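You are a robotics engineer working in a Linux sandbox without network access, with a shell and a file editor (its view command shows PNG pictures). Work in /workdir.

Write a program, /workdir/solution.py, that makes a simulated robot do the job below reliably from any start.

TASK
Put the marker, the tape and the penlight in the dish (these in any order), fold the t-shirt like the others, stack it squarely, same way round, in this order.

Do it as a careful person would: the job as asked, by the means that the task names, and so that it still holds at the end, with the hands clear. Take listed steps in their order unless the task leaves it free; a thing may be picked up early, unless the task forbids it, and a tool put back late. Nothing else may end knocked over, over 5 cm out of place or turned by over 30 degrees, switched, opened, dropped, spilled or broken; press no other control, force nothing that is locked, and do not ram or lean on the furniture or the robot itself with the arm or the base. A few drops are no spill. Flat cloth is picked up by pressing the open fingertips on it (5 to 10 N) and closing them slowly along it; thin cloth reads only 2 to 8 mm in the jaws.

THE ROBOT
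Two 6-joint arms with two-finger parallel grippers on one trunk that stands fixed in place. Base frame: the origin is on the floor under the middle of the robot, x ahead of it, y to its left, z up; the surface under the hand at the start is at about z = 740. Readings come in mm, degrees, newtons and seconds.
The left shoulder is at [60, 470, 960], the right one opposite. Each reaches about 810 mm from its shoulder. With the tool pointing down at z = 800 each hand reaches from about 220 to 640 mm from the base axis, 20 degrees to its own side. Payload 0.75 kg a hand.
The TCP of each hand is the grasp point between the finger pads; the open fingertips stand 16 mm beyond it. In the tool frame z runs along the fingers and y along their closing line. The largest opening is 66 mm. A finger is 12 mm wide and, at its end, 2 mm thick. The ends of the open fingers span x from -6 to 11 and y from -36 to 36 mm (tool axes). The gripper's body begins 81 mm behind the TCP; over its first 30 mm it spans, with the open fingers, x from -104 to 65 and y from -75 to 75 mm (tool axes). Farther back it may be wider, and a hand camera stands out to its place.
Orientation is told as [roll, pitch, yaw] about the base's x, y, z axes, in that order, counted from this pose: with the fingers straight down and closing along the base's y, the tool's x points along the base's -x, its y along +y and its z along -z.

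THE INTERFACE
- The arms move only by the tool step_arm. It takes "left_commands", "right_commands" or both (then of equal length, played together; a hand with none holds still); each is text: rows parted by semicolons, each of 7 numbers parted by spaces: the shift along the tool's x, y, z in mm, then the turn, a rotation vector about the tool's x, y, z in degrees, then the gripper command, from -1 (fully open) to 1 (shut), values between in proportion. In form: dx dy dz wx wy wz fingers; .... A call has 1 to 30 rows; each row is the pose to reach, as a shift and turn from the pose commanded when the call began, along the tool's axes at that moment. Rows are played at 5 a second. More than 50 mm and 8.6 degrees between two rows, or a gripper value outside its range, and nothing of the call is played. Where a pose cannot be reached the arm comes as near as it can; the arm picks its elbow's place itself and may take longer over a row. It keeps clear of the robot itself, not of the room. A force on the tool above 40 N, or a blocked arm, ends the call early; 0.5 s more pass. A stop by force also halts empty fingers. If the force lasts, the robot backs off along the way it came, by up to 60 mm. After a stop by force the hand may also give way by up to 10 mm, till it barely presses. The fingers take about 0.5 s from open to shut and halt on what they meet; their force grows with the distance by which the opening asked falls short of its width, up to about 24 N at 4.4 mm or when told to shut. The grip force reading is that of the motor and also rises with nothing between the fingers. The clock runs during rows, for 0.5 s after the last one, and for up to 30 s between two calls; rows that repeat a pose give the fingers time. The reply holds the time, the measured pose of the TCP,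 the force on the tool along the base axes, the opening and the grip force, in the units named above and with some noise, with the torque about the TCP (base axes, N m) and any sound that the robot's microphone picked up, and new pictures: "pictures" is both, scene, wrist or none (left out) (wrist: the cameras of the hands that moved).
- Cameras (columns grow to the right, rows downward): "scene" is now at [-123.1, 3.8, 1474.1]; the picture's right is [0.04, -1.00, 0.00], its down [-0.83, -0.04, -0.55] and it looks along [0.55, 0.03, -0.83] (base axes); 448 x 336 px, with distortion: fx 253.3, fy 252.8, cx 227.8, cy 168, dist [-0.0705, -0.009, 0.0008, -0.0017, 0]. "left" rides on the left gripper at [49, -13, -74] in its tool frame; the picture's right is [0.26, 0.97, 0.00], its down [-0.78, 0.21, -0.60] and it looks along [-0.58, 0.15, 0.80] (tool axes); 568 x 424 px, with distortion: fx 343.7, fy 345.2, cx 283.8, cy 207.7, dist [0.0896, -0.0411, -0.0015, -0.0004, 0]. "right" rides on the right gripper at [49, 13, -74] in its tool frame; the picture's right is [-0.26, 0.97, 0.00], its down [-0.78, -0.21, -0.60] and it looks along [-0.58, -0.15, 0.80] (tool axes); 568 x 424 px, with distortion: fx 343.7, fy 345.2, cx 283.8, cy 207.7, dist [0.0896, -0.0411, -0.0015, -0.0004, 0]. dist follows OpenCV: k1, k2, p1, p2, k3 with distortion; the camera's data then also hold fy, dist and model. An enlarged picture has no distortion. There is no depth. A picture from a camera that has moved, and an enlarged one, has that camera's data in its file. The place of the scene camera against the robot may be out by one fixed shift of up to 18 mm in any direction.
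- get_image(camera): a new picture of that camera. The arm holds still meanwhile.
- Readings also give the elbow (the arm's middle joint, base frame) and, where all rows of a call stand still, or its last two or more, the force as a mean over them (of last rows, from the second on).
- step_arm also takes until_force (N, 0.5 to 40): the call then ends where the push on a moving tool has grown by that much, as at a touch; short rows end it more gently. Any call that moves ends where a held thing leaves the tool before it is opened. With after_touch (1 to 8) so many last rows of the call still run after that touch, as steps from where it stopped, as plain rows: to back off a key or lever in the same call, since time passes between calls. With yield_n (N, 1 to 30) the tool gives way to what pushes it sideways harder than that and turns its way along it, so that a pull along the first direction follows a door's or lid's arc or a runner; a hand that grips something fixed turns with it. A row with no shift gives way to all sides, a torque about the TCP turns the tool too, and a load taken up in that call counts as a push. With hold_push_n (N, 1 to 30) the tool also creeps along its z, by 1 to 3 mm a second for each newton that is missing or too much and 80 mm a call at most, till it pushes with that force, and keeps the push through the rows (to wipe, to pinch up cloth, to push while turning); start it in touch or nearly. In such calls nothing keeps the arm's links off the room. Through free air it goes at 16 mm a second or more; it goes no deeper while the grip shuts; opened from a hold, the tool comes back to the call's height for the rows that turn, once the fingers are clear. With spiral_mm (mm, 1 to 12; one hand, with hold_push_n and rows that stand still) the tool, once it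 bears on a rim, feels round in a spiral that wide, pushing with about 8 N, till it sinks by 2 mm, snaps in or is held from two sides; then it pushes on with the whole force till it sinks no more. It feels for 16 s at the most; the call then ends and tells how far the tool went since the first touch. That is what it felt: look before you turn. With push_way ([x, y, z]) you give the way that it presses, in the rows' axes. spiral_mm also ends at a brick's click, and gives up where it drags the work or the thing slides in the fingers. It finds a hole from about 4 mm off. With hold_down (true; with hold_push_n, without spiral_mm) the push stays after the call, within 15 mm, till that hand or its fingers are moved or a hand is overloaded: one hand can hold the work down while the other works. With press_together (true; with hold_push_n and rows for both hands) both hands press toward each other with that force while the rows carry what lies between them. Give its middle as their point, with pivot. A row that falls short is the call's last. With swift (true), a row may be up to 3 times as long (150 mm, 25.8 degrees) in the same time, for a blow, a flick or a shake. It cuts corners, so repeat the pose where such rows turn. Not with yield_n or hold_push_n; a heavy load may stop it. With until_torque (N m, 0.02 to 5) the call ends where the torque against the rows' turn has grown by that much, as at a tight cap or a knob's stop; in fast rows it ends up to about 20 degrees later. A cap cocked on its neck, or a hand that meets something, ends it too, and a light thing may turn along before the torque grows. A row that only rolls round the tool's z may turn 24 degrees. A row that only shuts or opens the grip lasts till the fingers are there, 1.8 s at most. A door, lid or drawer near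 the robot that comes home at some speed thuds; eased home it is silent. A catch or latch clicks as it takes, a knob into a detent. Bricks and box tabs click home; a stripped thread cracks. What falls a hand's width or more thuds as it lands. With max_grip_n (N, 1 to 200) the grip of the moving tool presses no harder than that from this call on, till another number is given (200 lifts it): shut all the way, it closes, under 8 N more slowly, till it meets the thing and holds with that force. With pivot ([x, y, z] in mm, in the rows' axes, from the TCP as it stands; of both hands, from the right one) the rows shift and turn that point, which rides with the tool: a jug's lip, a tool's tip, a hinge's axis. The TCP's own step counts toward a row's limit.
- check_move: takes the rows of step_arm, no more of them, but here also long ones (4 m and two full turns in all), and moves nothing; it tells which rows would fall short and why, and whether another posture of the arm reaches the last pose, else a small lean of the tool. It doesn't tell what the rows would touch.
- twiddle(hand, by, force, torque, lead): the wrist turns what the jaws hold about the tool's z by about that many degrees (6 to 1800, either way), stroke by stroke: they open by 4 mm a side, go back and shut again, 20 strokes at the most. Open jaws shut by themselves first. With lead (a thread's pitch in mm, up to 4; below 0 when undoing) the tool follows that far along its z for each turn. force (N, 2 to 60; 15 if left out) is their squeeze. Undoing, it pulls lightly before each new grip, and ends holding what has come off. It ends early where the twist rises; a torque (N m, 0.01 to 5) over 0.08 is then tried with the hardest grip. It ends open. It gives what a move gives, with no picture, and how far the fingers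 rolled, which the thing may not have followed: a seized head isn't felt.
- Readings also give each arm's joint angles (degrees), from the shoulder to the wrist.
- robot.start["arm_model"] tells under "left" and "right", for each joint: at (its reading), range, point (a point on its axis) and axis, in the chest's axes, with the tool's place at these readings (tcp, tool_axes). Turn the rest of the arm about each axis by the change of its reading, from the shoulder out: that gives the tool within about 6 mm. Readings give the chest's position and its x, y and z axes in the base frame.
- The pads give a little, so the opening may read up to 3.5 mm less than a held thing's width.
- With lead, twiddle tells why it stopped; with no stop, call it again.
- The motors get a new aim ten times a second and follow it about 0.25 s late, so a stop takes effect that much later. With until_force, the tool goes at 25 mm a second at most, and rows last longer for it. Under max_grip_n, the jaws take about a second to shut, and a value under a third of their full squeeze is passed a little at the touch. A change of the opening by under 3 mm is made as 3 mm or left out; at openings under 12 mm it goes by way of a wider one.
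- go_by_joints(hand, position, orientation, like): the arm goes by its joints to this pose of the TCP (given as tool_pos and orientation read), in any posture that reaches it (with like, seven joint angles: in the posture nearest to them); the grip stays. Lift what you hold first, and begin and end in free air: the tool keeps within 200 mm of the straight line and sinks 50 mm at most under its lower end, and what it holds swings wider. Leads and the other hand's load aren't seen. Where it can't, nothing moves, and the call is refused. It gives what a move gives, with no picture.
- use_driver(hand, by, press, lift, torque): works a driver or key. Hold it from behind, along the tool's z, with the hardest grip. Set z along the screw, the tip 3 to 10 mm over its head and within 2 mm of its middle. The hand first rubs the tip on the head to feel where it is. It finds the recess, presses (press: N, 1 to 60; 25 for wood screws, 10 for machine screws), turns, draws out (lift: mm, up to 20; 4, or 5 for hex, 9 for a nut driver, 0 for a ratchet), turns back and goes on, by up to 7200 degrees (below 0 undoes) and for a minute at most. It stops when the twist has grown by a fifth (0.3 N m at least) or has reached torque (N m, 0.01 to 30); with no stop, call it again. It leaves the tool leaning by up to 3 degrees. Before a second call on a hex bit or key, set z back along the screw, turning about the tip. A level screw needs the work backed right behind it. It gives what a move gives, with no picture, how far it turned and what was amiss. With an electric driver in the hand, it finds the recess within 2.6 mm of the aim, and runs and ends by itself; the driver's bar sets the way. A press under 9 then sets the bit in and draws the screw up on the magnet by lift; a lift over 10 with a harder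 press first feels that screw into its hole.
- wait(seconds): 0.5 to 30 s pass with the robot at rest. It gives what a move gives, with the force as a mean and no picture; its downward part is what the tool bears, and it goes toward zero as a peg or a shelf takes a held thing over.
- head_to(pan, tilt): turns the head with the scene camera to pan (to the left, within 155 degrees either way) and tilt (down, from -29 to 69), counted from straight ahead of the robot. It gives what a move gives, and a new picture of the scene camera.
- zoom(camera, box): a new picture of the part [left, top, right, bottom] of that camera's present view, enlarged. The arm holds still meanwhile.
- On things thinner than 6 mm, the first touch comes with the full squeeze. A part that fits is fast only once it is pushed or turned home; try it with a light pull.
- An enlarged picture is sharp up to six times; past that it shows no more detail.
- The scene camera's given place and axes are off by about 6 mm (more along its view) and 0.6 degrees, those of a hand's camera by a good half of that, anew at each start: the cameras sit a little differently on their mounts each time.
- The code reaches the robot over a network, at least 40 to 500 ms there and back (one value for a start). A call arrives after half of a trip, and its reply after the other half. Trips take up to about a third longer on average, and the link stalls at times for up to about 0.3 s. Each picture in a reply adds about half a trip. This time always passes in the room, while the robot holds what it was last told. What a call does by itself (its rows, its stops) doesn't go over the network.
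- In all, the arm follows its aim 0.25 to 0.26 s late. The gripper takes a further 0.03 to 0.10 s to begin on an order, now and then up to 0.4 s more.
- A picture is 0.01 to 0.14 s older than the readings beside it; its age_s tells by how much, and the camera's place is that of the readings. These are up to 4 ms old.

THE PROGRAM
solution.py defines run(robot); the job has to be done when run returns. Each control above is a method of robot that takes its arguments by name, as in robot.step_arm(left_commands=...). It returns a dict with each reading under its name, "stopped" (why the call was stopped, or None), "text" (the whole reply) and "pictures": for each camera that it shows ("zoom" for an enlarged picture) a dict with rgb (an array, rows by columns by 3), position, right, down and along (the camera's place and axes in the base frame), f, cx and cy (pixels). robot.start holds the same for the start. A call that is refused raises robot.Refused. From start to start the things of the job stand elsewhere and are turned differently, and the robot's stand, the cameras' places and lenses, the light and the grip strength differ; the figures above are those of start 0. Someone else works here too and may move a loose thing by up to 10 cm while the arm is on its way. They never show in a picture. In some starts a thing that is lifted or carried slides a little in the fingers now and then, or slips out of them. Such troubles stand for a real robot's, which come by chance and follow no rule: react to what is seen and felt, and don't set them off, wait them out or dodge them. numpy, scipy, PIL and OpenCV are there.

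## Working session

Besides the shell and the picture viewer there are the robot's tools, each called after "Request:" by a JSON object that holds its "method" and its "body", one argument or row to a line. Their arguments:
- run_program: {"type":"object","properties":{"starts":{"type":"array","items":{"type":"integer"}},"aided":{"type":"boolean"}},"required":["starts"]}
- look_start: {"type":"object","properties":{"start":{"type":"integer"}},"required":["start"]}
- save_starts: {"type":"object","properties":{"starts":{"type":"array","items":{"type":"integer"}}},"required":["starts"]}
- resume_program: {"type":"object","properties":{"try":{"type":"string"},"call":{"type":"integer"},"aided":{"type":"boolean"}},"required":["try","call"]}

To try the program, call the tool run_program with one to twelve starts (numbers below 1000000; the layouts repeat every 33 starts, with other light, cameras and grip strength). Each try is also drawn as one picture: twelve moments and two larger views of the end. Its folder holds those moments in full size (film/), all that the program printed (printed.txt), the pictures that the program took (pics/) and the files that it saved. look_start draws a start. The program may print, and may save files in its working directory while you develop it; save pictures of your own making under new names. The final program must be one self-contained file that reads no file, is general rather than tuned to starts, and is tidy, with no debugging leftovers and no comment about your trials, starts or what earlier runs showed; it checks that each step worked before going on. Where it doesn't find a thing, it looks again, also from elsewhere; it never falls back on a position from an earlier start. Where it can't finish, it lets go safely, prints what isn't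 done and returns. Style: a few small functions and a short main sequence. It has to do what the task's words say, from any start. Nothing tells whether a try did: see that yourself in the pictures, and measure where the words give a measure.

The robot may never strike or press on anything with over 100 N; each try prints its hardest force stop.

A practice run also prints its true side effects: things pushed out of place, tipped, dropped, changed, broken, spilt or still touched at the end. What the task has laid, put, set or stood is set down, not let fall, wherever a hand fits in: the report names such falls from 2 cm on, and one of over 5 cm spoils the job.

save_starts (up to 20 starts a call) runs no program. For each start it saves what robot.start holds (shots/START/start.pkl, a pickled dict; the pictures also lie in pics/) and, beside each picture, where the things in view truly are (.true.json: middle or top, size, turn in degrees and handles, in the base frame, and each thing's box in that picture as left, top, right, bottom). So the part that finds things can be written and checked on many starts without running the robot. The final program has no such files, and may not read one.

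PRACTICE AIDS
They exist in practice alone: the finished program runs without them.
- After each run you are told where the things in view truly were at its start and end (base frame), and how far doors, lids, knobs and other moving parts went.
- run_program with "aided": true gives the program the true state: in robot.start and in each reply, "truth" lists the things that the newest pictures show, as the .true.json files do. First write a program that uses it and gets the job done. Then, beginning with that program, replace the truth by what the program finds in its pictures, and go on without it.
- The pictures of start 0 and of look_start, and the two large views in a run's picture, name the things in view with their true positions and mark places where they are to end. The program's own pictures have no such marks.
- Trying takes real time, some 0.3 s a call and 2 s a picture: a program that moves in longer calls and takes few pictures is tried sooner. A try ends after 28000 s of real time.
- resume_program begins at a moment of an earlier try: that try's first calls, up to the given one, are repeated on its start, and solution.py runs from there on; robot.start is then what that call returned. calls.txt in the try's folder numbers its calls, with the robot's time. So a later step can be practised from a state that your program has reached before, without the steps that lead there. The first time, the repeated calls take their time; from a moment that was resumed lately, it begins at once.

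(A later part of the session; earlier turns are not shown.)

```bash
cd /workdir; mkdir -p dev/out; cat > dev/mont.py <<'E'
import pickle,numpy as np,cv2
from PIL import Image
for k in range(0,33,6):
    ims=[]
    for s in range(k,k+6):
        if s<33:
            d=pickle.load(open(f'shots/{s}/start.pkl','rb'))
            im=cv2.resize(d['pictures']['scene']['rgb'][:260],None,fx=1.6,fy=1.6,interpolation=cv2.INTER_CUBIC)
            cv2.putText(im,str(s),(5,25),0,0.9,(255,255,0),2)
        else: im=im*0
        ims.append(im)
    Image.fromarray(np.vstack([np.hstack(ims[i:i+2]) for i in (0,2,4)])).save(f'dev/out/m{k}.png')
E
python3 dev/mont.py; python3 - <<'E'
import json,pickle
for s in range(33):
    t=json.load(open(f'/workdir/shots/{s}/pics/000_scene.true.json'))
    d=pickle.load(open(f'/workdir/shots/{s}/start.pkl','rb'))
    print(s,d['head pan, tilt'],d['pictures']['scene']['position'],d['pictures']['scene']['f'],d['chest position'],d['arm_model']['left']['point'][1])
    for x in t['things']:
        x.pop('box',None); x.pop('corners',None)
        if 'top' in x: continue
        print('   ',x)
E
```

```text
0 [2.6, 56.3] [-123.1    3.8 1474.1] 253.3 [0.0, -0.0, 959.9] [60.0, 470.0, 0.0]
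    {'name': 'marker', 'centre': [273.0, -326.0, 751.0], 'size': [127.0, 20.0, 22.0], 'yaw': -13.0, 'tilt': 0, 'foot_top_z': [740.0, 762.0]}
    {'name': 'tape', 'centre': [431.0, -345.0, 753.0], 'size': [57.0, 52.0, 26.0], 'yaw': -73.0, 'tilt': 0, 'foot_top_z': [740.0, 766.0]}
    {'name': 'penlight', 'centre': [623.0, 333.0, 749.0], 'size': [96.0, 30.0, 19.0], 'yaw': 114.0, 'tilt': 0, 'foot_top_z': [740.0, 759.0]}
    {'name': 'work t-shirt', 'centre': [490.0, -58.0, 750.0], 'top_z': 784.0, 'own_corners': [[252.0, -292.0, 742.0], [181.0, 175.0, 750.0], [569.0, 280.0, 747.0], [679.0, -398.0, 744.0]], 'lies_open': 0.73, 'neck': [723.0, -59.0, 742.0]}
    {'name': 'dish', 'centre': [314.0, 303.0, 755.0], 'size': [140.0, 170.0, 30.0], 'yaw': -106.0, 'tilt': 0, 'foot_top_z': [740.0, 770.0]}
1 [-11.5, 55.6] [-123.7  -16.9 1475.2] 254.3 [0.1, 0.1, 959.9] [60.0, 470.0, 0.0]
    {'name': 'marker', 'centre': [333.0, -344.0, 751.0], 'size': [127.0, 20.0, 22.0], 'yaw': 27.0, 'tilt': 0, 'foot_top_z': [740.0, 762.0]}
    {'name': 'tape', 'centre': [462.0, -349.0, 753.0], 'size': [57.0, 52.0, 26.0], 'yaw': -96.0, 'tilt': 0, 'foot_top_z': [740.0, 766.0]}
    {'name': 'penlight', 'centre': [543.0, 386.0, 749.0], 'size': [96.0, 30.0, 19.0], 'yaw': -2.0, 'tilt': 0, 'foot_top_z': [740.0, 759.0]}
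    {'name': 'work t-shirt', 'centre': [490.0, -58.0, 750.0], 'top_z': 784.0, 'own_corners': [[252.0, -292.0, 742.0], [181.0, 175.0, 750.0], [569.0, 280.0, 747.0], [679.0, -398.0, 744.0]], 'lies_open': 0.73, 'neck': [723.0, -59.0, 742.0]}
    {'name': 'dish', 'centre': [308.0, 309.0, 755.0], 'size': [140.0, 170.0, 30.0], 'yaw': -91.0, 'tilt': 0, 'foot_top_z': [740.0, 770.0]}
2 [-14.1, 62.5] [-134.4  -18.2 1465.6] 235.3 [0.1, 0.1, 960.2] [60.0, 470.0, 0.0]
    {'name': 'marker', 'centre': [390.0, -339.0, 751.0], 'size': [127.0, 20.0, 22.0], 'yaw': 3.0, 'tilt': 0, 'foot_top_z': [740.0, 762.0]}
    {'name': 'tape', 'centre': [511.0, -370.0, 753.0], 'size': [57.0, 52.0, 26.0], 'yaw': -51.0, 'tilt': 0, 'foot_top_z': [740.0, 766.0]}
    {'name': 'penlight', 'centre': [606.0, 350.0, 749.0], 'size': [96.0, 30.0, 19.0], 'yaw': 158.0, 'tilt': 0, 'foot_top_z': [740.0, 759.0]}
    {'name': 'work t-shirt', 'centre': [590.0, -58.0, 750.0], 'top_z': 784.0, 'own_corners': [[352.0, -292.0, 742.0], [281.0, 175.0, 750.0], [669.0, 280.0, 747.0], [779.0, -398.0, 744.0]], 'lies_open': 0.73, 'neck': [823.0, -59.0, 742.0]}
3 [-3.4, 54.4] [-120.5   -5.1 1477. ] 233.6 [-0.1, -0.1, 960.0] [60.0, 470.0, 0.0]
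    {'name': 'marker', 'centre': [372.0, -355.0, 751.0], 'size': [127.0, 20.0, 22.0], 'yaw': -23.0, 'tilt': 0, 'foot_top_z': [740.0, 762.0]}
    {'name': 'tape', 'centre': [497.0, -373.0, 753.0], 'size': [57.0, 52.0, 26.0], 'yaw': -81.0, 'tilt': 0, 'foot_top_z': [740.0, 766.0]}
    {'name': 'penlight', 'centre': [583.0, 362.0, 749.0], 'size': [96.0, 30.0, 19.0], 'yaw': -50.0, 'tilt': 0, 'foot_top_z': [740.0, 759.0]}
    {'name': 'work t-shirt', 'centre': [590.0, -58.0, 750.0], 'top_z': 784.0, 'own_corners': [[352.0, -292.0, 742.0], [281.0, 175.0, 750.0], [669.0, 280.0, 747.0], [779.0, -398.0, 744.0]], 'lies_open': 0.73, 'neck': [823.0, -59.0, 742.0]}
    {'name': 'dish', 'centre': [417.0, 321.0, 755.0], 'size': [140.0, 170.0, 30.0], 'yaw': -78.0, 'tilt': 0, 'foot_top_z': [740.0, 770.0]}
4 [-15.8, 59.4] [-130.5  -21.7 1469.8] 231.9 [-0.1, -0.0, 960.0] [60.0, 470.0, 0.0]
    {'name': 'marker', 'centre': [333.0, -336.0, 751.0], 'size': [127.0, 20.0, 22.0], 'yaw': 21.0, 'tilt': 0, 'foot_top_z': [740.0, 762.0]}
    {'name': 'tape', 'centre': [522.0, -369.0, 753.0], 'size': [57.0, 52.0, 26.0], 'yaw': -98.0, 'tilt': 0, 'foot_top_z': [740.0, 766.0]}
    {'name': 'penlight', 'centre': [615.0, 398.0, 749.0], 'size': [96.0, 30.0, 19.0], 'yaw': -59.0, 'tilt': 0, 'foot_top_z': [740.0, 759.0]}
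    {'name': 'work t-shirt', 'centre': [540.0, -58.0, 750.0], 'top_z': 784.0, 'own_corners': [[302.0, -292.0, 742.0], [231.0, 175.0, 750.0], [619.0, 280.0, 747.0], [729.0, -398.0, 744.0]], 'lies_open': 0.73, 'neck': [773.0, -59.0, 742.0]}
    {'name': 'dish', 'centre': [358.0, 297.0, 755.0], 'size': [140.0, 170.0, 30.0], 'yaw': -87.0, 'tilt': 0, 'foot_top_z': [740.0, 770.0]}
5 [-5.9, 53.8] [-120.    -9.1 1477.9] 267.6 [0.0, -0.0, 959.9] [60.0, 470.0, 0.0]
    {'name': 'marker', 'centre': [279.0, -356.0, 751.0], 'size': [127.0, 20.0, 22.0], 'yaw': 4.0, 'tilt': 0, 'foot_top_z': [740.0, 762.0]}
    {'name': 'tape', 'centre': [470.0, -362.0, 753.0], 'size': [57.0, 52.0, 26.0], 'yaw': -109.0, 'tilt': 0, 'foot_top_z': [740.0, 766.0]}
    {'name': 'penlight', 'centre': [568.0, 382.0, 749.0], 'size': [96.0, 30.0, 19.0], 'yaw': -2.0, 'tilt': 0, 'foot_top_z': [740.0, 759.0]}
    {'name': 'work t-shirt', 'centre': [490.0, -58.0, 750.0], 'top_z': 784.0, 'own_corners': [[252.0, -292.0, 742.0], [181.0, 175.0, 750.0], [569.0, 280.0, 747.0], [679.0, -398.0, 744.0]], 'lies_open': 0.73, 'neck': [723.0, -59.0, 742.0]}
    {'name': 'dish', 'centre': [315.0, 272.0, 755.0], 'size': [140.0, 170.0, 30.0], 'yaw': -83.0, 'tilt': 0, 'foot_top_z': [740.0, 770.0]}
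6 [2.8, 50.1] [-115.     4.6 1483.6] 251.4 [0.2, 0.1, 960.0] [60.0, 470.0, 0.0]
    {'name': 'marker', 'centre': [342.0, -344.0, 751.0], 'size': [127.0, 20.0, 22.0], 'yaw': 10.0, 'tilt': 0, 'foot_top_z': [740.0, 762.0]}
    {'name': 'tape', 'centre': [479.0, -344.0, 753.0], 'size': [57.0, 52.0, 26.0], 'yaw': -97.0, 'tilt': 0, 'foot_top_z': [740.0, 766.0]}
    {'name': 'penlight', 'centre': [440.0, 259.0, 749.0], 'size': [96.0, 30.0, 19.0], 'yaw': -96.0, 'tilt': 0, 'foot_top_z': [740.0, 759.0]}
    {'name': 'work t-shirt', 'centre': [490.0, -58.0, 750.0], 'top_z': 784.0, 'own_corners': [[252.0, -292.0, 742.0], [181.0, 175.0, 750.0], [569.0, 280.0, 747.0], [679.0, -398.0, 744.0]], 'lies_open': 0.73, 'neck': [723.0, -59.0, 742.0]}
    {'name': 'dish', 'centre': [311.0, 273.0, 755.0], 'size': [140.0, 170.0, 30.0], 'yaw': -85.0, 'tilt': 0, 'foot_top_z': [740.0, 770.0]}
7 [8.9, 64.2] [-135.8   11.1 1463.3] 232.9 [-0.1, 0.0, 959.9] [60.0, 470.0, 0.0]
    {'name': 'marker', 'centre': [269.0, -334.0, 751.0], 'size': [127.0, 20.0, 22.0], 'yaw': -2.0, 'tilt': 0, 'foot_top_z': [740.0, 762.0]}
    {'name': 'tape', 'centre': [453.0, -322.0, 753.0], 'size': [57.0, 52.0, 26.0], 'yaw': -82.0, 'tilt': 0, 'foot_top_z': [740.0, 766.0]}
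    {'name': 'penlight', 'centre': [487.0, 429.0, 749.0], 'size': [96.0, 30.0, 19.0], 'yaw': 98.0, 'tilt': 0, 'foot_top_z': [740.0, 759.0]}
    {'name': 'work t-shirt', 'centre': [490.0, -8.0, 750.0], 'top_z': 784.0, 'own_corners': [[252.0, -242.0, 742.0], [181.0, 225.0, 750.0], [569.0, 330.0, 747.0], [679.0, -348.0, 744.0]], 'lies_open': 0.73, 'neck': [723.0, -9.0, 742.0]}
    {'name': 'dish', 'centre': [297.0, 370.0, 755.0], 'size': [140.0, 170.0, 30.0], 'yaw': -84.0, 'tilt': 0, 'foot_top_z': [740.0, 770.0]}
8 [-6.7, 58.1] [-126.2   -9.6 1471.5] 241.8 [-0.1, 0.0, 960.1] [60.0, 470.0, 0.0]
    {'name': 'marker', 'centre': [296.0, -342.0, 751.0], 'size': [127.0, 20.0, 22.0], 'yaw': -32.0, 'tilt': 0, 'foot_top_z': [740.0, 762.0]}
    {'name': 'tape', 'centre': [476.0, -343.0, 753.0], 'size': [57.0, 52.0, 26.0], 'yaw': -84.0, 'tilt': 0, 'foot_top_z': [740.0, 766.0]}
    {'name': 'penlight', 'centre': [559.0, 372.0, 749.0], 'size': [96.0, 30.0, 19.0], 'yaw': -119.0, 'tilt': 0, 'foot_top_z': [740.0, 759.0]}
    {'name': 'work t-shirt', 'centre': [490.0, -58.0, 750.0], 'top_z': 784.0, 'own_corners': [[252.0, -292.0, 742.0], [181.0, 175.0, 750.0], [569.0, 280.0, 747.0], [679.0, -398.0, 744.0]], 'lies_open': 0.73, 'neck': [723.0, -59.0, 742.0]}
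    {'name': 'dish', 'centre': [356.0, 277.0, 755.0], 'size': [140.0, 170.0, 30.0], 'yaw': -100.0, 'tilt': 0, 'foot_top_z': [740.0, 770.0]}
9 [3.4, 49.6] [-114.3    5.5 1484.4] 233.1 [0.0, 0.2, 960.1] [60.0, 470.0, 0.0]
    {'name': 'marker', 'centre': [306.0, -332.0, 751.0], 'size': [127.0, 20.0, 22.0], 'yaw': -23.0, 'tilt': 0, 'foot_top_z': [740.0, 762.0]}
    {'name': 'tape', 'centre': [469.0, -342.0, 753.0], 'size': [57.0, 52.0, 26.0], 'yaw': -92.0, 'tilt': 0, 'foot_top_z': [740.0, 766.0]}
    {'name': 'penlight', 'centre': [603.0, 339.0, 749.0], 'size': [96.0, 30.0, 19.0], 'yaw': 177.0, 'tilt': 0, 'foot_top_z': [740.0, 759.0]}
    {'name': 'work t-shirt', 'centre': [490.0, -58.0, 750.0], 'top_z': 784.0, 'own_corners': [[252.0, -292.0, 742.0], [181.0, 175.0, 750.0], [569.0, 280.0, 747.0], [679.0, -398.0, 744.0]], 'lies_open': 0.73, 'neck': [723.0, -59.0, 742.0]}
    {'name': 'dish', 'centre': [313.0, 294.0, 755.0], 'size': [140.0, 170.0, 30.0], 'yaw': -98.0, 'tilt': 0, 'foot_top_z': [740.0, 770.0]}
10 [-1.5, 48.3] [-112.6   -2.4 1486.6] 240.2 [0.2, 0.0, 960.1] [60.0, 470.0, 0.0]
    {'name': 'marker', 'centre': [321.0, -360.0, 751.0], 'size': [127.0, 20.0, 22.0], 'yaw': -7.0, 'tilt': 0, 'foot_top_z': [740.0, 762.0]}
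    {'name': 'tape', 'centre': [455.0, -359.0, 753.0], 'size': [57.0, 52.0, 26.0], 'yaw': -78.0, 'tilt': 0, 'foot_top_z': [740.0, 766.0]}
    {'name': 'penlight', 'centre': [507.0, 360.0, 749.0], 'size': [96.0, 30.0, 19.0], 'yaw': 9.0, 'tilt': 0, 'foot_top_z': [740.0, 759.0]}
    {'name': 'work t-shirt', 'centre': [490.0, -58.0, 750.0], 'top_z': 784.0, 'own_corners': [[252.0, -292.0, 742.0], [181.0, 175.0, 750.0], [569.0, 280.0, 747.0], [679.0, -398.0, 744.0]], 'lies_open': 0.73, 'neck': [723.0, -59.0, 742.0]}
    {'name': 'dish', 'centre': [308.0, 309.0, 755.0], 'size': [140.0, 170.0, 30.0], 'yaw': -90.0, 'tilt': 0, 'foot_top_z': [740.0, 770.0]}
    {'name': 'folded t-shirt', 'centre': [382.0, -586.0, 769.0], 'size': [286.0, 372.0, 20.0], 'yaw': -89.0, 'tilt': 0, 'foot_top_z': [760.0, 779.0]}
    {'name': 'folded t-shirt', 'centre': [400.0, -593.0, 749.0], 'size': [286.0, 372.0, 20.0], 'yaw': -91.0, 'tilt': 0, 'foot_top_z': [736.0, 762.0]}
11 [-9.2, 53.8] [-120.7  -13.9 1477.9] 234.1 [0.0, 0.0, 960.1] [60.0, 470.0, 0.0]
    {'name': 'marker', 'centre': [270.0, -320.0, 751.0], 'size': [127.0, 20.0, 22.0], 'yaw': 10.0, 'tilt': 0, 'foot_top_z': [740.0, 762.0]}
    {'name': 'tape', 'centre': [450.0, -333.0, 753.0], 'size': [57.0, 52.0, 26.0], 'yaw': -97.0, 'tilt': 0, 'foot_top_z': [740.0, 766.0]}
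    {'name': 'penlight', 'centre': [519.0, 427.0, 749.0], 'size': [96.0, 30.0, 19.0], 'yaw': 70.0, 'tilt': 0, 'foot_top_z': [740.0, 759.0]}
    {'name': 'work t-shirt', 'centre': [490.0, -58.0, 750.0], 'top_z': 784.0, 'own_corners': [[252.0, -292.0, 742.0], [181.0, 175.0, 750.0], [569.0, 280.0, 747.0], [679.0, -398.0, 744.0]], 'lies_open': 0.73, 'neck': [723.0, -59.0, 742.0]}
    {'name': 'dish', 'centre': [323.0, 278.0, 755.0], 'size': [140.0, 170.0, 30.0], 'yaw': -99.0, 'tilt': 0, 'foot_top_z': [740.0, 770.0]}
12 [-5.4, 56.6] [-123.8   -7.8 1473.6] 258.5 [-0.1, 0.2, 960.1] [60.0, 470.0, 0.0]
    {'name': 'marker', 'centre': [317.0, -276.0, 751.0], 'size': [127.0, 20.0, 22.0], 'yaw': 7.0, 'tilt': 0, 'foot_top_z': [740.0, 762.0]}
    {'name': 'tape', 'centre': [498.0, -295.0, 753.0], 'size': [57.0, 52.0, 26.0], 'yaw': -96.0, 'tilt': 0, 'foot_top_z': [740.0, 766.0]}
    {'name': 'penlight', 'centre': [568.0, 401.0, 749.0], 'size': [96.0, 30.0, 19.0], 'yaw': -8.0, 'tilt': 0, 'foot_top_z': [740.0, 759.0]}
    {'name': 'work t-shirt', 'centre': [540.0, -8.0, 750.0], 'top_z': 784.0, 'own_corners': [[302.0, -242.0, 742.0], [231.0, 225.0, 750.0], [619.0, 330.0, 747.0], [729.0, -348.0, 744.0]], 'lies_open': 0.73, 'neck': [773.0, -9.0, 742.0]}
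    {'name': 'dish', 'centre': [337.0, 365.0, 755.0], 'size': [140.0, 170.0, 30.0], 'yaw': -93.0, 'tilt': 0, 'foot_top_z': [740.0, 770.0]}
13 [-5.6, 43.4] [-107.6   -9.8 1494.8] 234.0 [0.0, 0.1, 960.0] [60.0, 470.0, 0.0]
    {'name': 'marker', 'centre': [394.0, -311.0, 751.0], 'size': [127.0, 20.0, 22.0], 'yaw': -31.0, 'tilt': 0, 'foot_top_z': [740.0, 762.0]}
    {'name': 'tape', 'centre': [529.0, -296.0, 753.0], 'size': [57.0, 52.0, 26.0], 'yaw': -92.0, 'tilt': 0, 'foot_top_z': [740.0, 766.0]}
    {'name': 'penlight', 'centre': [579.0, 400.0, 749.0], 'size': [96.0, 30.0, 19.0], 'yaw': 112.0, 'tilt': 0, 'foot_top_z': [740.0, 759.0]}
    {'name': 'work t-shirt', 'centre': [540.0, -8.0, 750.0], 'top_z': 784.0, 'own_corners': [[302.0, -242.0, 742.0], [231.0, 225.0, 750.0], [619.0, 330.0, 747.0], [729.0, -348.0, 744.0]], 'lies_open': 0.73, 'neck': [773.0, -9.0, 742.0]}
    {'name': 'dish', 'centre': [349.0, 380.0, 755.0], 'size': [140.0, 170.0, 30.0], 'yaw': -87.0, 'tilt': 0, 'foot_top_z': [740.0, 770.0]}
14 [9.7, 49.3] [-115.2   15.8 1485. ] 241.4 [0.3, -0.2, 960.1] [60.0, 470.0, 0.0]
    {'name': 'marker', 'centre': [282.0, -307.0, 751.0], 'size': [127.0, 20.0, 22.0], 'yaw': 19.0, 'tilt': 0, 'foot_top_z': [740.0, 762.0]}
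    {'name': 'tape', 'centre': [434.0, -304.0, 753.0], 'size': [57.0, 52.0, 26.0], 'yaw': -60.0, 'tilt': 0, 'foot_top_z': [740.0, 766.0]}
    {'name': 'penlight', 'centre': [496.0, 457.0, 749.0], 'size': [96.0, 30.0, 19.0], 'yaw': -42.0, 'tilt': 0, 'foot_top_z': [740.0, 759.0]}
    {'name': 'work t-shirt', 'centre': [490.0, -8.0, 750.0], 'top_z': 784.0, 'own_corners': [[252.0, -242.0, 742.0], [181.0, 225.0, 750.0], [569.0, 330.0, 747.0], [679.0, -348.0, 744.0]], 'lies_open': 0.73, 'neck': [723.0, -9.0, 742.0]}
    {'name': 'dish', 'centre': [316.0, 352.0, 755.0], 'size': [140.0, 170.0, 30.0], 'yaw': -84.0, 'tilt': 0, 'foot_top_z': [740.0, 770.0]}
15 [-6.1, 54.0] [-120.4   -9.2 1477.6] 233.3 [-0.1, 0.0, 959.9] [60.0, 470.0, 0.0]
    {'name': 'marker', 'centre': [311.0, -334.0, 751.0], 'size': [127.0, 20.0, 22.0], 'yaw': -27.0, 'tilt': 0, 'foot_top_z': [740.0, 762.0]}
    {'name': 'tape', 'centre': [497.0, -358.0, 753.0], 'size': [57.0, 52.0, 26.0], 'yaw': -96.0, 'tilt': 0, 'foot_top_z': [740.0, 766.0]}
    {'name': 'penlight', 'centre': [509.0, 339.0, 749.0], 'size': [96.0, 30.0, 19.0], 'yaw': -90.0, 'tilt': 0, 'foot_top_z': [740.0, 759.0]}
    {'name': 'work t-shirt', 'centre': [490.0, -58.0, 750.0], 'top_z': 784.0, 'own_corners': [[252.0, -292.0, 742.0], [181.0, 175.0, 750.0], [569.0, 280.0, 747.0], [679.0, -398.0, 744.0]], 'lies_open': 0.73, 'neck': [723.0, -59.0, 742.0]}
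    {'name': 'dish', 'centre': [296.0, 277.0, 755.0], 'size': [140.0, 170.0, 30.0], 'yaw': -100.0, 'tilt': 0, 'foot_top_z': [740.0, 770.0]}
16 [0.9, 54.3] [-1.2020e+02  1.3000e+00  1.4772e+03] 260.4 [-0.1, -0.1, 960.2] [60.0, 470.0, 0.0]
    {'name': 'marker', 'centre': [287.0, -315.0, 751.0], 'size': [127.0, 20.0, 22.0], 'yaw': 5.0, 'tilt': 0, 'foot_top_z': [740.0, 762.0]}
    {'name': 'tape', 'centre': [490.0, -287.0, 753.0], 'size': [57.0, 52.0, 26.0], 'yaw': -74.0, 'tilt': 0, 'foot_top_z': [740.0, 766.0]}
    {'name': 'penlight', 'centre': [468.0, 417.0, 749.0], 'size': [96.0, 30.0, 19.0], 'yaw': -98.0, 'tilt': 0, 'foot_top_z': [740.0, 759.0]}
    {'name': 'work t-shirt', 'centre': [490.0, -8.0, 750.0], 'top_z': 784.0, 'own_corners': [[252.0, -242.0, 742.0], [181.0, 225.0, 750.0], [569.0, 330.0, 747.0], [679.0, -348.0, 744.0]], 'lies_open': 0.73, 'neck': [723.0, -9.0, 742.0]}
    {'name': 'dish', 'centre': [302.0, 384.0, 755.0], 'size': [140.0, 170.0, 30.0], 'yaw': -99.0, 'tilt': 0, 'foot_top_z': [740.0, 770.0]}
17 [-13.0, 67.4] [-141.9  -15.1 1459.5] 233.4 [0.1, 0.1, 959.8] [60.0, 470.0, 0.0]
    {'name': 'marker', 'centre': [270.0, -336.0, 751.0], 'size': [127.0, 20.0, 22.0], 'yaw': -25.0, 'tilt': 0, 'foot_top_z': [740.0, 762.0]}
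    {'name': 'tape', 'centre': [424.0, -368.0, 753.0], 'size': [57.0, 52.0, 26.0], 'yaw': -92.0, 'tilt': 0, 'foot_top_z': [740.0, 766.0]}
    {'name': 'penlight', 'centre': [484.0, 359.0, 749.0], 'size': [96.0, 30.0, 19.0], 'yaw': 162.0, 'tilt': 0, 'foot_top_z': [740.0, 759.0]}
    {'name': 'work t-shirt', 'centre': [490.0, -58.0, 750.0], 'top_z': 784.0, 'own_corners': [[252.0, -292.0, 742.0], [181.0, 175.0, 750.0], [569.0, 280.0, 747.0], [679.0, -398.0, 744.0]], 'lies_open': 0.73, 'neck': [723.0, -59.0, 742.0]}
    {'name': 'dish', 'centre': [301.0, 266.0, 755.0], 'size': [140.0, 170.0, 30.0], 'yaw': -88.0, 'tilt': 0, 'foot_top_z': [740.0, 770.0]}
18 [-1.0, 55.1] [-121.4   -1.5 1475.9] 262.1 [-0.1, -0.1, 959.9] [60.0, 470.0, 0.0]
    {'name': 'marker', 'centre': [337.0, -314.0, 751.0], 'size': [127.0, 20.0, 22.0], 'yaw': -22.0, 'tilt': 0, 'foot_top_z': [740.0, 762.0]}
    {'name': 'tape', 'centre': [471.0, -299.0, 753.0], 'size': [57.0, 52.0, 26.0], 'yaw': -82.0, 'tilt': 0, 'foot_top_z': [740.0, 766.0]}
    {'name': 'penlight', 'centre': [560.0, 404.0, 749.0], 'size': [96.0, 30.0, 19.0], 'yaw': 80.0, 'tilt': 0, 'foot_top_z': [740.0, 759.0]}
    {'name': 'work t-shirt', 'centre': [540.0, -8.0, 750.0], 'top_z': 784.0, 'own_corners': [[302.0, -242.0, 742.0], [231.0, 225.0, 750.0], [619.0, 330.0, 747.0], [729.0, -348.0, 744.0]], 'lies_open': 0.73, 'neck': [773.0, -9.0, 742.0]}
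    {'name': 'dish', 'centre': [346.0, 349.0, 755.0], 'size': [140.0, 170.0, 30.0], 'yaw': -96.0, 'tilt': 0, 'foot_top_z': [740.0, 770.0]}
19 [-0.5, 60.9] [-1.2970e+02 -7.0000e-01  1.4678e+03] 240.3 [-0.2, 0.0, 960.1] [60.0, 470.0, 0.0]
    {'name': 'marker', 'centre': [424.0, -338.0, 751.0], 'size': [127.0, 20.0, 22.0], 'yaw': 23.0, 'tilt': 0, 'foot_top_z': [740.0, 762.0]}
    {'name': 'tape', 'centre': [532.0, -342.0, 753.0], 'size': [57.0, 52.0, 26.0], 'yaw': -86.0, 'tilt': 0, 'foot_top_z': [740.0, 766.0]}
    {'name': 'penlight', 'centre': [519.0, 437.0, 749.0], 'size': [96.0, 30.0, 19.0], 'yaw': 56.0, 'tilt': 0, 'foot_top_z': [740.0, 759.0]}
    {'name': 'work t-shirt', 'centre': [540.0, -58.0, 750.0], 'top_z': 784.0, 'own_corners': [[302.0, -292.0, 742.0], [231.0, 175.0, 750.0], [619.0, 280.0, 747.0], [729.0, -398.0, 744.0]], 'lies_open': 0.73, 'neck': [773.0, -59.0, 742.0]}
    {'name': 'dish', 'centre': [347.0, 307.0, 755.0], 'size': [140.0, 170.0, 30.0], 'yaw': -87.0, 'tilt': 0, 'foot_top_z': [740.0, 770.0]}
20 [-5.4, 66.1] [-138.4   -6.4 1461. ] 240.3 [0.1, 0.0, 960.2] [60.0, 470.0, 0.0]
    {'name': 'marker', 'centre': [279.0, -379.0, 751.0], 'size': [127.0, 20.0, 22.0], 'yaw': -5.0, 'tilt': 0, 'foot_top_z': [740.0, 762.0]}
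    {'name': 'tape', 'centre': [401.0, -389.0, 753.0], 'size': [57.0, 52.0, 26.0], 'yaw': -107.0, 'tilt': 0, 'foot_top_z': [740.0, 766.0]}
    {'name': 'penlight', 'centre': [442.0, 269.0, 749.0], 'size': [96.0, 30.0, 19.0], 'yaw': -94.0, 'tilt': 0, 'foot_top_z': [740.0, 759.0]}
    {'name': 'work t-shirt', 'centre': [490.0, -108.0, 750.0], 'top_z': 784.0, 'own_corners': [[252.0, -342.0, 742.0], [181.0, 125.0, 750.0], [569.0, 230.0, 747.0], [679.0, -448.0, 744.0]], 'lies_open': 0.73, 'neck': [723.0, -109.0, 742.0]}
    {'name': 'dish', 'centre': [302.0, 288.0, 755.0], 'size': [140.0, 170.0, 30.0], 'yaw': -109.0, 'tilt': 0, 'foot_top_z': [740.0, 770.0]}
    {'name': 'folded t-shirt', 'centre': [382.0, -636.0, 769.0], 'size': [286.0, 372.0, 20.0], 'yaw': -89.0, 'tilt': 0, 'foot_top_z': [760.0, 779.0]}
21 [1.0, 48.6] [-113.1    1.7 1486. ] 257.6 [-0.0, 0.1, 960.1] [60.0, 470.0, 0.0]
    {'name': 'marker', 'centre': [312.0, -365.0, 751.0], 'size': [127.0, 20.0, 22.0], 'yaw': 13.0, 'tilt': 0, 'foot_top_z': [740.0, 762.0]}
    {'name': 'tape', 'centre': [426.0, -337.0, 753.0], 'size': [57.0, 52.0, 26.0], 'yaw': -95.0, 'tilt': 0, 'foot_top_z': [740.0, 766.0]}
    {'name': 'penlight', 'centre': [521.0, 339.0, 749.0], 'size': [96.0, 30.0, 19.0], 'yaw': 162.0, 'tilt': 0, 'foot_top_z': [740.0, 759.0]}
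    {'name': 'work t-shirt', 'centre': [490.0, -58.0, 750.0], 'top_z': 784.0, 'own_corners': [[252.0, -292.0, 742.0], [181.0, 175.0, 750.0], [569.0, 280.0, 747.0], [679.0, -398.0, 744.0]], 'lies_open': 0.73, 'neck': [723.0, -59.0, 742.0]}
    {'name': 'dish', 'centre': [324.0, 351.0, 755.0], 'size': [140.0, 170.0, 30.0], 'yaw': -91.0, 'tilt': 0, 'foot_top_z': [740.0, 770.0]}
22 [8.6, 60.0] [-129.3   11.7 1468.9] 247.2 [0.0, 0.0, 960.2] [60.0, 470.0, 0.0]
    {'name': 'marker', 'centre': [380.0, -272.0, 751.0], 'size': [127.0, 20.0, 22.0], 'yaw': 8.0, 'tilt': 0, 'foot_top_z': [740.0, 762.0]}
    {'name': 'tape', 'centre': [529.0, -307.0, 753.0], 'size': [57.0, 52.0, 26.0], 'yaw': -95.0, 'tilt': 0, 'foot_top_z': [740.0, 766.0]}
    {'name': 'penlight', 'centre': [512.0, 366.0, 749.0], 'size': [96.0, 30.0, 19.0], 'yaw': -100.0, 'tilt': 0, 'foot_top_z': [740.0, 759.0]}
    {'name': 'work t-shirt', 'centre': [540.0, -8.0, 750.0], 'top_z': 784.0, 'own_corners': [[302.0, -242.0, 742.0], [231.0, 225.0, 750.0], [619.0, 330.0, 747.0], [729.0, -348.0, 744.0]], 'lies_open': 0.73, 'neck': [773.0, -9.0, 742.0]}
    {'name': 'dish', 'centre': [349.0, 351.0, 755.0], 'size': [140.0, 170.0, 30.0], 'yaw': -102.0, 'tilt': 0, 'foot_top_z': [740.0, 770.0]}
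23 [-1.4, 56.2] [-122.9   -2.1 1474.3] 237.1 [-0.1, -0.0, 960.0] [60.0, 470.0, 0.0]
    {'name': 'marker', 'centre': [297.0, -334.0, 751.0], 'size': [127.0, 20.0, 22.0], 'yaw': -24.0, 'tilt': 0, 'foot_top_z': [740.0, 762.0]}
    {'name': 'tape', 'centre': [429.0, -359.0, 753.0], 'size': [57.0, 52.0, 26.0], 'yaw': -105.0, 'tilt': 0, 'foot_top_z': [740.0, 766.0]}
    {'name': 'penlight', 'centre': [433.0, 276.0, 749.0], 'size': [96.0, 30.0, 19.0], 'yaw': -62.0, 'tilt': 0, 'foot_top_z': [740.0, 759.0]}
    {'name': 'work t-shirt', 'centre': [490.0, -58.0, 750.0], 'top_z': 784.0, 'own_corners': [[252.0, -292.0, 742.0], [181.0, 175.0, 750.0], [569.0, 280.0, 747.0], [679.0, -398.0, 744.0]], 'lies_open': 0.73, 'neck': [723.0, -59.0, 742.0]}
    {'name': 'dish', 'centre': [292.0, 337.0, 755.0], 'size': [140.0, 170.0, 30.0], 'yaw': -87.0, 'tilt': 0, 'foot_top_z': [740.0, 770.0]}
    {'name': 'folded t-shirt', 'centre': [382.0, -586.0, 769.0], 'size': [286.0, 372.0, 20.0], 'yaw': -89.0, 'tilt': 0, 'foot_top_z': [760.0, 779.0]}
    {'name': 'folded t-shirt', 'centre': [400.0, -593.0, 749.0], 'size': [286.0, 372.0, 20.0], 'yaw': -91.0, 'tilt': 0, 'foot_top_z': [736.0, 762.0]}
24 [5.6, 54.5] [-121.     8.4 1476.7] 248.1 [0.0, -0.1, 959.9] [60.0, 470.0, 0.0]
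    {'name': 'marker', 'centre': [272.0, -314.0, 751.0], 'size': [127.0, 20.0, 22.0], 'yaw': 12.0, 'tilt': 0, 'foot_top_z': [740.0, 762.0]}
    {'name': 'tape', 'centre': [461.0, -319.0, 753.0], 'size': [57.0, 52.0, 26.0], 'yaw': -104.0, 'tilt': 0, 'foot_top_z': [740.0, 766.0]}
    {'name': 'penlight', 'centre': [492.0, 413.0, 749.0], 'size': [96.0, 30.0, 19.0], 'yaw': -72.0, 'tilt': 0, 'foot_top_z': [740.0, 759.0]}
    {'name': 'work t-shirt', 'centre': [490.0, -8.0, 750.0], 'top_z': 784.0, 'own_corners': [[252.0, -242.0, 742.0], [181.0, 225.0, 750.0], [569.0, 330.0, 747.0], [679.0, -348.0, 744.0]], 'lies_open': 0.73, 'neck': [723.0, -9.0, 742.0]}
    {'name': 'dish', 'centre': [309.0, 366.0, 755.0], 'size': [140.0, 170.0, 30.0], 'yaw': -91.0, 'tilt': 0, 'foot_top_z': [740.0, 770.0]}
25 [0.6, 55.8] [-1.223e+02  8.000e-01  1.475e+03] 257.6 [-0.1, 0.0, 960.0] [60.0, 470.0, 0.0]
    {'name': 'marker', 'centre': [290.0, -348.0, 751.0], 'size': [127.0, 20.0, 22.0], 'yaw': -24.0, 'tilt': 0, 'foot_top_z': [740.0, 762.0]}
    {'name': 'tape', 'centre': [474.0, -357.0, 753.0], 'size': [57.0, 52.0, 26.0], 'yaw': -89.0, 'tilt': 0, 'foot_top_z': [740.0, 766.0]}
    {'name': 'penlight', 'centre': [563.0, 376.0, 749.0], 'size': [96.0, 30.0, 19.0], 'yaw': 133.0, 'tilt': 0, 'foot_top_z': [740.0, 759.0]}
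    {'name': 'work t-shirt', 'centre': [490.0, -58.0, 750.0], 'top_z': 784.0, 'own_corners': [[252.0, -292.0, 742.0], [181.0, 175.0, 750.0], [569.0, 280.0, 747.0], [679.0, -398.0, 744.0]], 'lies_open': 0.73, 'neck': [723.0, -59.0, 742.0]}
    {'name': 'dish', 'centre': [303.0, 329.0, 755.0], 'size': [140.0, 170.0, 30.0], 'yaw': -79.0, 'tilt': 0, 'foot_top_z': [740.0, 770.0]}
26 [-11.4, 59.5] [-129.3  -15.6 1469.5] 237.0 [-0.0, -0.0, 960.0] [60.0, 470.0, 0.0]
    {'name': 'marker', 'centre': [328.0, -330.0, 751.0], 'size': [127.0, 20.0, 22.0], 'yaw': 0.0, 'tilt': 0, 'foot_top_z': [740.0, 762.0]}
    {'name': 'tape', 'centre': [451.0, -357.0, 753.0], 'size': [57.0, 52.0, 26.0], 'yaw': -76.0, 'tilt': 0, 'foot_top_z': [740.0, 766.0]}
    {'name': 'penlight', 'centre': [481.0, 327.0, 749.0], 'size': [96.0, 30.0, 19.0], 'yaw': -32.0, 'tilt': 0, 'foot_top_z': [740.0, 759.0]}
    {'name': 'work t-shirt', 'centre': [490.0, -58.0, 750.0], 'top_z': 784.0, 'own_corners': [[252.0, -292.0, 742.0], [181.0, 175.0, 750.0], [569.0, 280.0, 747.0], [679.0, -398.0, 744.0]], 'lies_open': 0.73, 'neck': [723.0, -59.0, 742.0]}
    {'name': 'dish', 'centre': [303.0, 278.0, 755.0], 'size': [140.0, 170.0, 30.0], 'yaw': -97.0, 'tilt': 0, 'foot_top_z': [740.0, 770.0]}
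    {'name': 'folded t-shirt', 'centre': [382.0, -586.0, 769.0], 'size': [286.0, 372.0, 20.0], 'yaw': -89.0, 'tilt': 0, 'foot_top_z': [760.0, 779.0]}
    {'name': 'folded t-shirt', 'centre': [400.0, -593.0, 749.0], 'size': [286.0, 372.0, 20.0], 'yaw': -91.0, 'tilt': 0, 'foot_top_z': [736.0, 762.0]}
27 [7.6, 46.9] [-111.8   12.8 1488.9] 246.2 [0.1, 0.1, 959.9] [60.0, 470.0, 0.0]
    {'name': 'marker', 'centre': [333.0, -275.0, 751.0], 'size': [127.0, 20.0, 22.0], 'yaw': 17.0, 'tilt': 0, 'foot_top_z': [740.0, 762.0]}
    {'name': 'tape', 'centre': [544.0, -314.0, 753.0], 'size': [57.0, 52.0, 26.0], 'yaw': -70.0, 'tilt': 0, 'foot_top_z': [740.0, 766.0]}
    {'name': 'penlight', 'centre': [548.0, 397.0, 749.0], 'size': [96.0, 30.0, 19.0], 'yaw': -135.0, 'tilt': 0, 'foot_top_z': [740.0, 759.0]}
    {'name': 'work t-shirt', 'centre': [540.0, -8.0, 750.0], 'top_z': 784.0, 'own_corners': [[302.0, -242.0, 742.0], [231.0, 225.0, 750.0], [619.0, 330.0, 747.0], [729.0, -348.0, 744.0]], 'lies_open': 0.73, 'neck': [773.0, -9.0, 742.0]}
    {'name': 'dish', 'centre': [350.0, 395.0, 755.0], 'size': [140.0, 170.0, 30.0], 'yaw': -97.0, 'tilt': 0, 'foot_top_z': [740.0, 770.0]}
28 [-5.7, 55.4] [-122.1   -8.5 1475.5] 234.9 [-0.1, 0.1, 960.0] [60.0, 470.0, 0.0]
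    {'name': 'marker', 'centre': [353.0, -338.0, 751.0], 'size': [127.0, 20.0, 22.0], 'yaw': -4.0, 'tilt': 0, 'foot_top_z': [740.0, 762.0]}
    {'name': 'tape', 'centre': [480.0, -342.0, 753.0], 'size': [57.0, 52.0, 26.0], 'yaw': -43.0, 'tilt': 0, 'foot_top_z': [740.0, 766.0]}
    {'name': 'penlight', 'centre': [647.0, 404.0, 749.0], 'size': [96.0, 30.0, 19.0], 'yaw': 83.0, 'tilt': 0, 'foot_top_z': [740.0, 759.0]}
    {'name': 'work t-shirt', 'centre': [540.0, -58.0, 750.0], 'top_z': 784.0, 'own_corners': [[302.0, -292.0, 742.0], [231.0, 175.0, 750.0], [619.0, 280.0, 747.0], [729.0, -398.0, 744.0]], 'lies_open': 0.73, 'neck': [773.0, -59.0, 742.0]}
    {'name': 'dish', 'centre': [384.0, 344.0, 755.0], 'size': [140.0, 170.0, 30.0], 'yaw': -91.0, 'tilt': 0, 'foot_top_z': [740.0, 770.0]}
29 [-5.5, 48.4] [-113.1   -9.1 1486.5] 239.6 [-0.0, 0.0, 959.9] [60.0, 470.0, 0.0]
    {'name': 'marker', 'centre': [322.0, -353.0, 751.0], 'size': [127.0, 20.0, 22.0], 'yaw': -1.0, 'tilt': 0, 'foot_top_z': [740.0, 762.0]}
    {'name': 'tape', 'centre': [475.0, -369.0, 753.0], 'size': [57.0, 52.0, 26.0], 'yaw': -109.0, 'tilt': 0, 'foot_top_z': [740.0, 766.0]}
    {'name': 'penlight', 'centre': [623.0, 391.0, 749.0], 'size': [96.0, 30.0, 19.0], 'yaw': 97.0, 'tilt': 0, 'foot_top_z': [740.0, 759.0]}
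    {'name': 'work t-shirt', 'centre': [490.0, -58.0, 750.0], 'top_z': 784.0, 'own_corners': [[252.0, -292.0, 742.0], [181.0, 175.0, 750.0], [569.0, 280.0, 747.0], [679.0, -398.0, 744.0]], 'lies_open': 0.73, 'neck': [723.0, -59.0, 742.0]}
    {'name': 'dish', 'centre': [368.0, 297.0, 755.0], 'size': [140.0, 170.0, 30.0], 'yaw': -85.0, 'tilt': 0, 'foot_top_z': [740.0, 770.0]}
30 [1.3, 53.3] [-119.     1.9 1478.7] 263.3 [0.0, 0.1, 959.9] [60.0, 470.0, 0.0]
    {'name': 'marker', 'centre': [314.0, -325.0, 751.0], 'size': [127.0, 20.0, 22.0], 'yaw': 2.0, 'tilt': 0, 'foot_top_z': [740.0, 762.0]}
    {'name': 'tape', 'centre': [524.0, -290.0, 753.0], 'size': [57.0, 52.0, 26.0], 'yaw': -70.0, 'tilt': 0, 'foot_top_z': [740.0, 766.0]}
    {'name': 'penlight', 'centre': [582.0, 442.0, 749.0], 'size': [96.0, 30.0, 19.0], 'yaw': -80.0, 'tilt': 0, 'foot_top_z': [740.0, 759.0]}
    {'name': 'work t-shirt', 'centre': [540.0, -8.0, 750.0], 'top_z': 784.0, 'own_corners': [[302.0, -242.0, 742.0], [231.0, 225.0, 750.0], [619.0, 330.0, 747.0], [729.0, -348.0, 744.0]], 'lies_open': 0.73, 'neck': [773.0, -9.0, 742.0]}
    {'name': 'dish', 'centre': [372.0, 361.0, 755.0], 'size': [140.0, 170.0, 30.0], 'yaw': -88.0, 'tilt': 0, 'foot_top_z': [740.0, 770.0]}
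31 [-6.9, 56.2] [-123.5  -10.1 1474.4] 258.8 [-0.1, 0.0, 960.0] [60.0, 470.0, 0.0]
    {'name': 'marker', 'centre': [343.0, -342.0, 751.0], 'size': [127.0, 20.0, 22.0], 'yaw': -14.0, 'tilt': 0, 'foot_top_z': [740.0, 762.0]}
    {'name': 'tape', 'centre': [471.0, -341.0, 753.0], 'size': [57.0, 52.0, 26.0], 'yaw': -57.0, 'tilt': 0, 'foot_top_z': [740.0, 766.0]}
    {'name': 'penlight', 'centre': [506.0, 422.0, 749.0], 'size': [96.0, 30.0, 19.0], 'yaw': 139.0, 'tilt': 0, 'foot_top_z': [740.0, 759.0]}
    {'name': 'work t-shirt', 'centre': [490.0, -58.0, 750.0], 'top_z': 784.0, 'own_corners': [[252.0, -292.0, 742.0], [181.0, 175.0, 750.0], [569.0, 280.0, 747.0], [679.0, -398.0, 744.0]], 'lies_open': 0.73, 'neck': [723.0, -59.0, 742.0]}
    {'name': 'dish', 'centre': [316.0, 268.0, 755.0], 'size': [140.0, 170.0, 30.0], 'yaw': -87.0, 'tilt': 0, 'foot_top_z': [740.0, 770.0]}
32 [-7.5, 53.2] [-119.6  -11.5 1478.8] 237.0 [0.0, -0.1, 959.7] [60.0, 470.0, 0.0]
    {'name': 'marker', 'centre': [324.0, -318.0, 751.0], 'size': [127.0, 20.0, 22.0], 'yaw': -9.0, 'tilt': 0, 'foot_top_z': [740.0, 762.0]}
    {'name': 'tape', 'centre': [542.0, -317.0, 753.0], 'size': [57.0, 52.0, 26.0], 'yaw': -118.0, 'tilt': 0, 'foot_top_z': [740.0, 766.0]}
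    {'name': 'penlight', 'centre': [563.0, 443.0, 749.0], 'size': [96.0, 30.0, 19.0], 'yaw': 156.0, 'tilt': 0, 'foot_top_z': [740.0, 759.0]}
    {'name': 'work t-shirt', 'centre': [540.0, -8.0, 750.0], 'top_z': 784.0, 'own_corners': [[302.0, -242.0, 742.0], [231.0, 225.0, 750.0], [619.0, 330.0, 747.0], [729.0, -348.0, 744.0]], 'lies_open': 0.73, 'neck': [773.0, -9.0, 742.0]}
    {'name': 'dish', 'centre': [347.0, 354.0, 755.0], 'size': [140.0, 170.0, 30.0], 'yaw': -94.0, 'tilt': 0, 'foot_top_z': [740.0, 770.0]}
```

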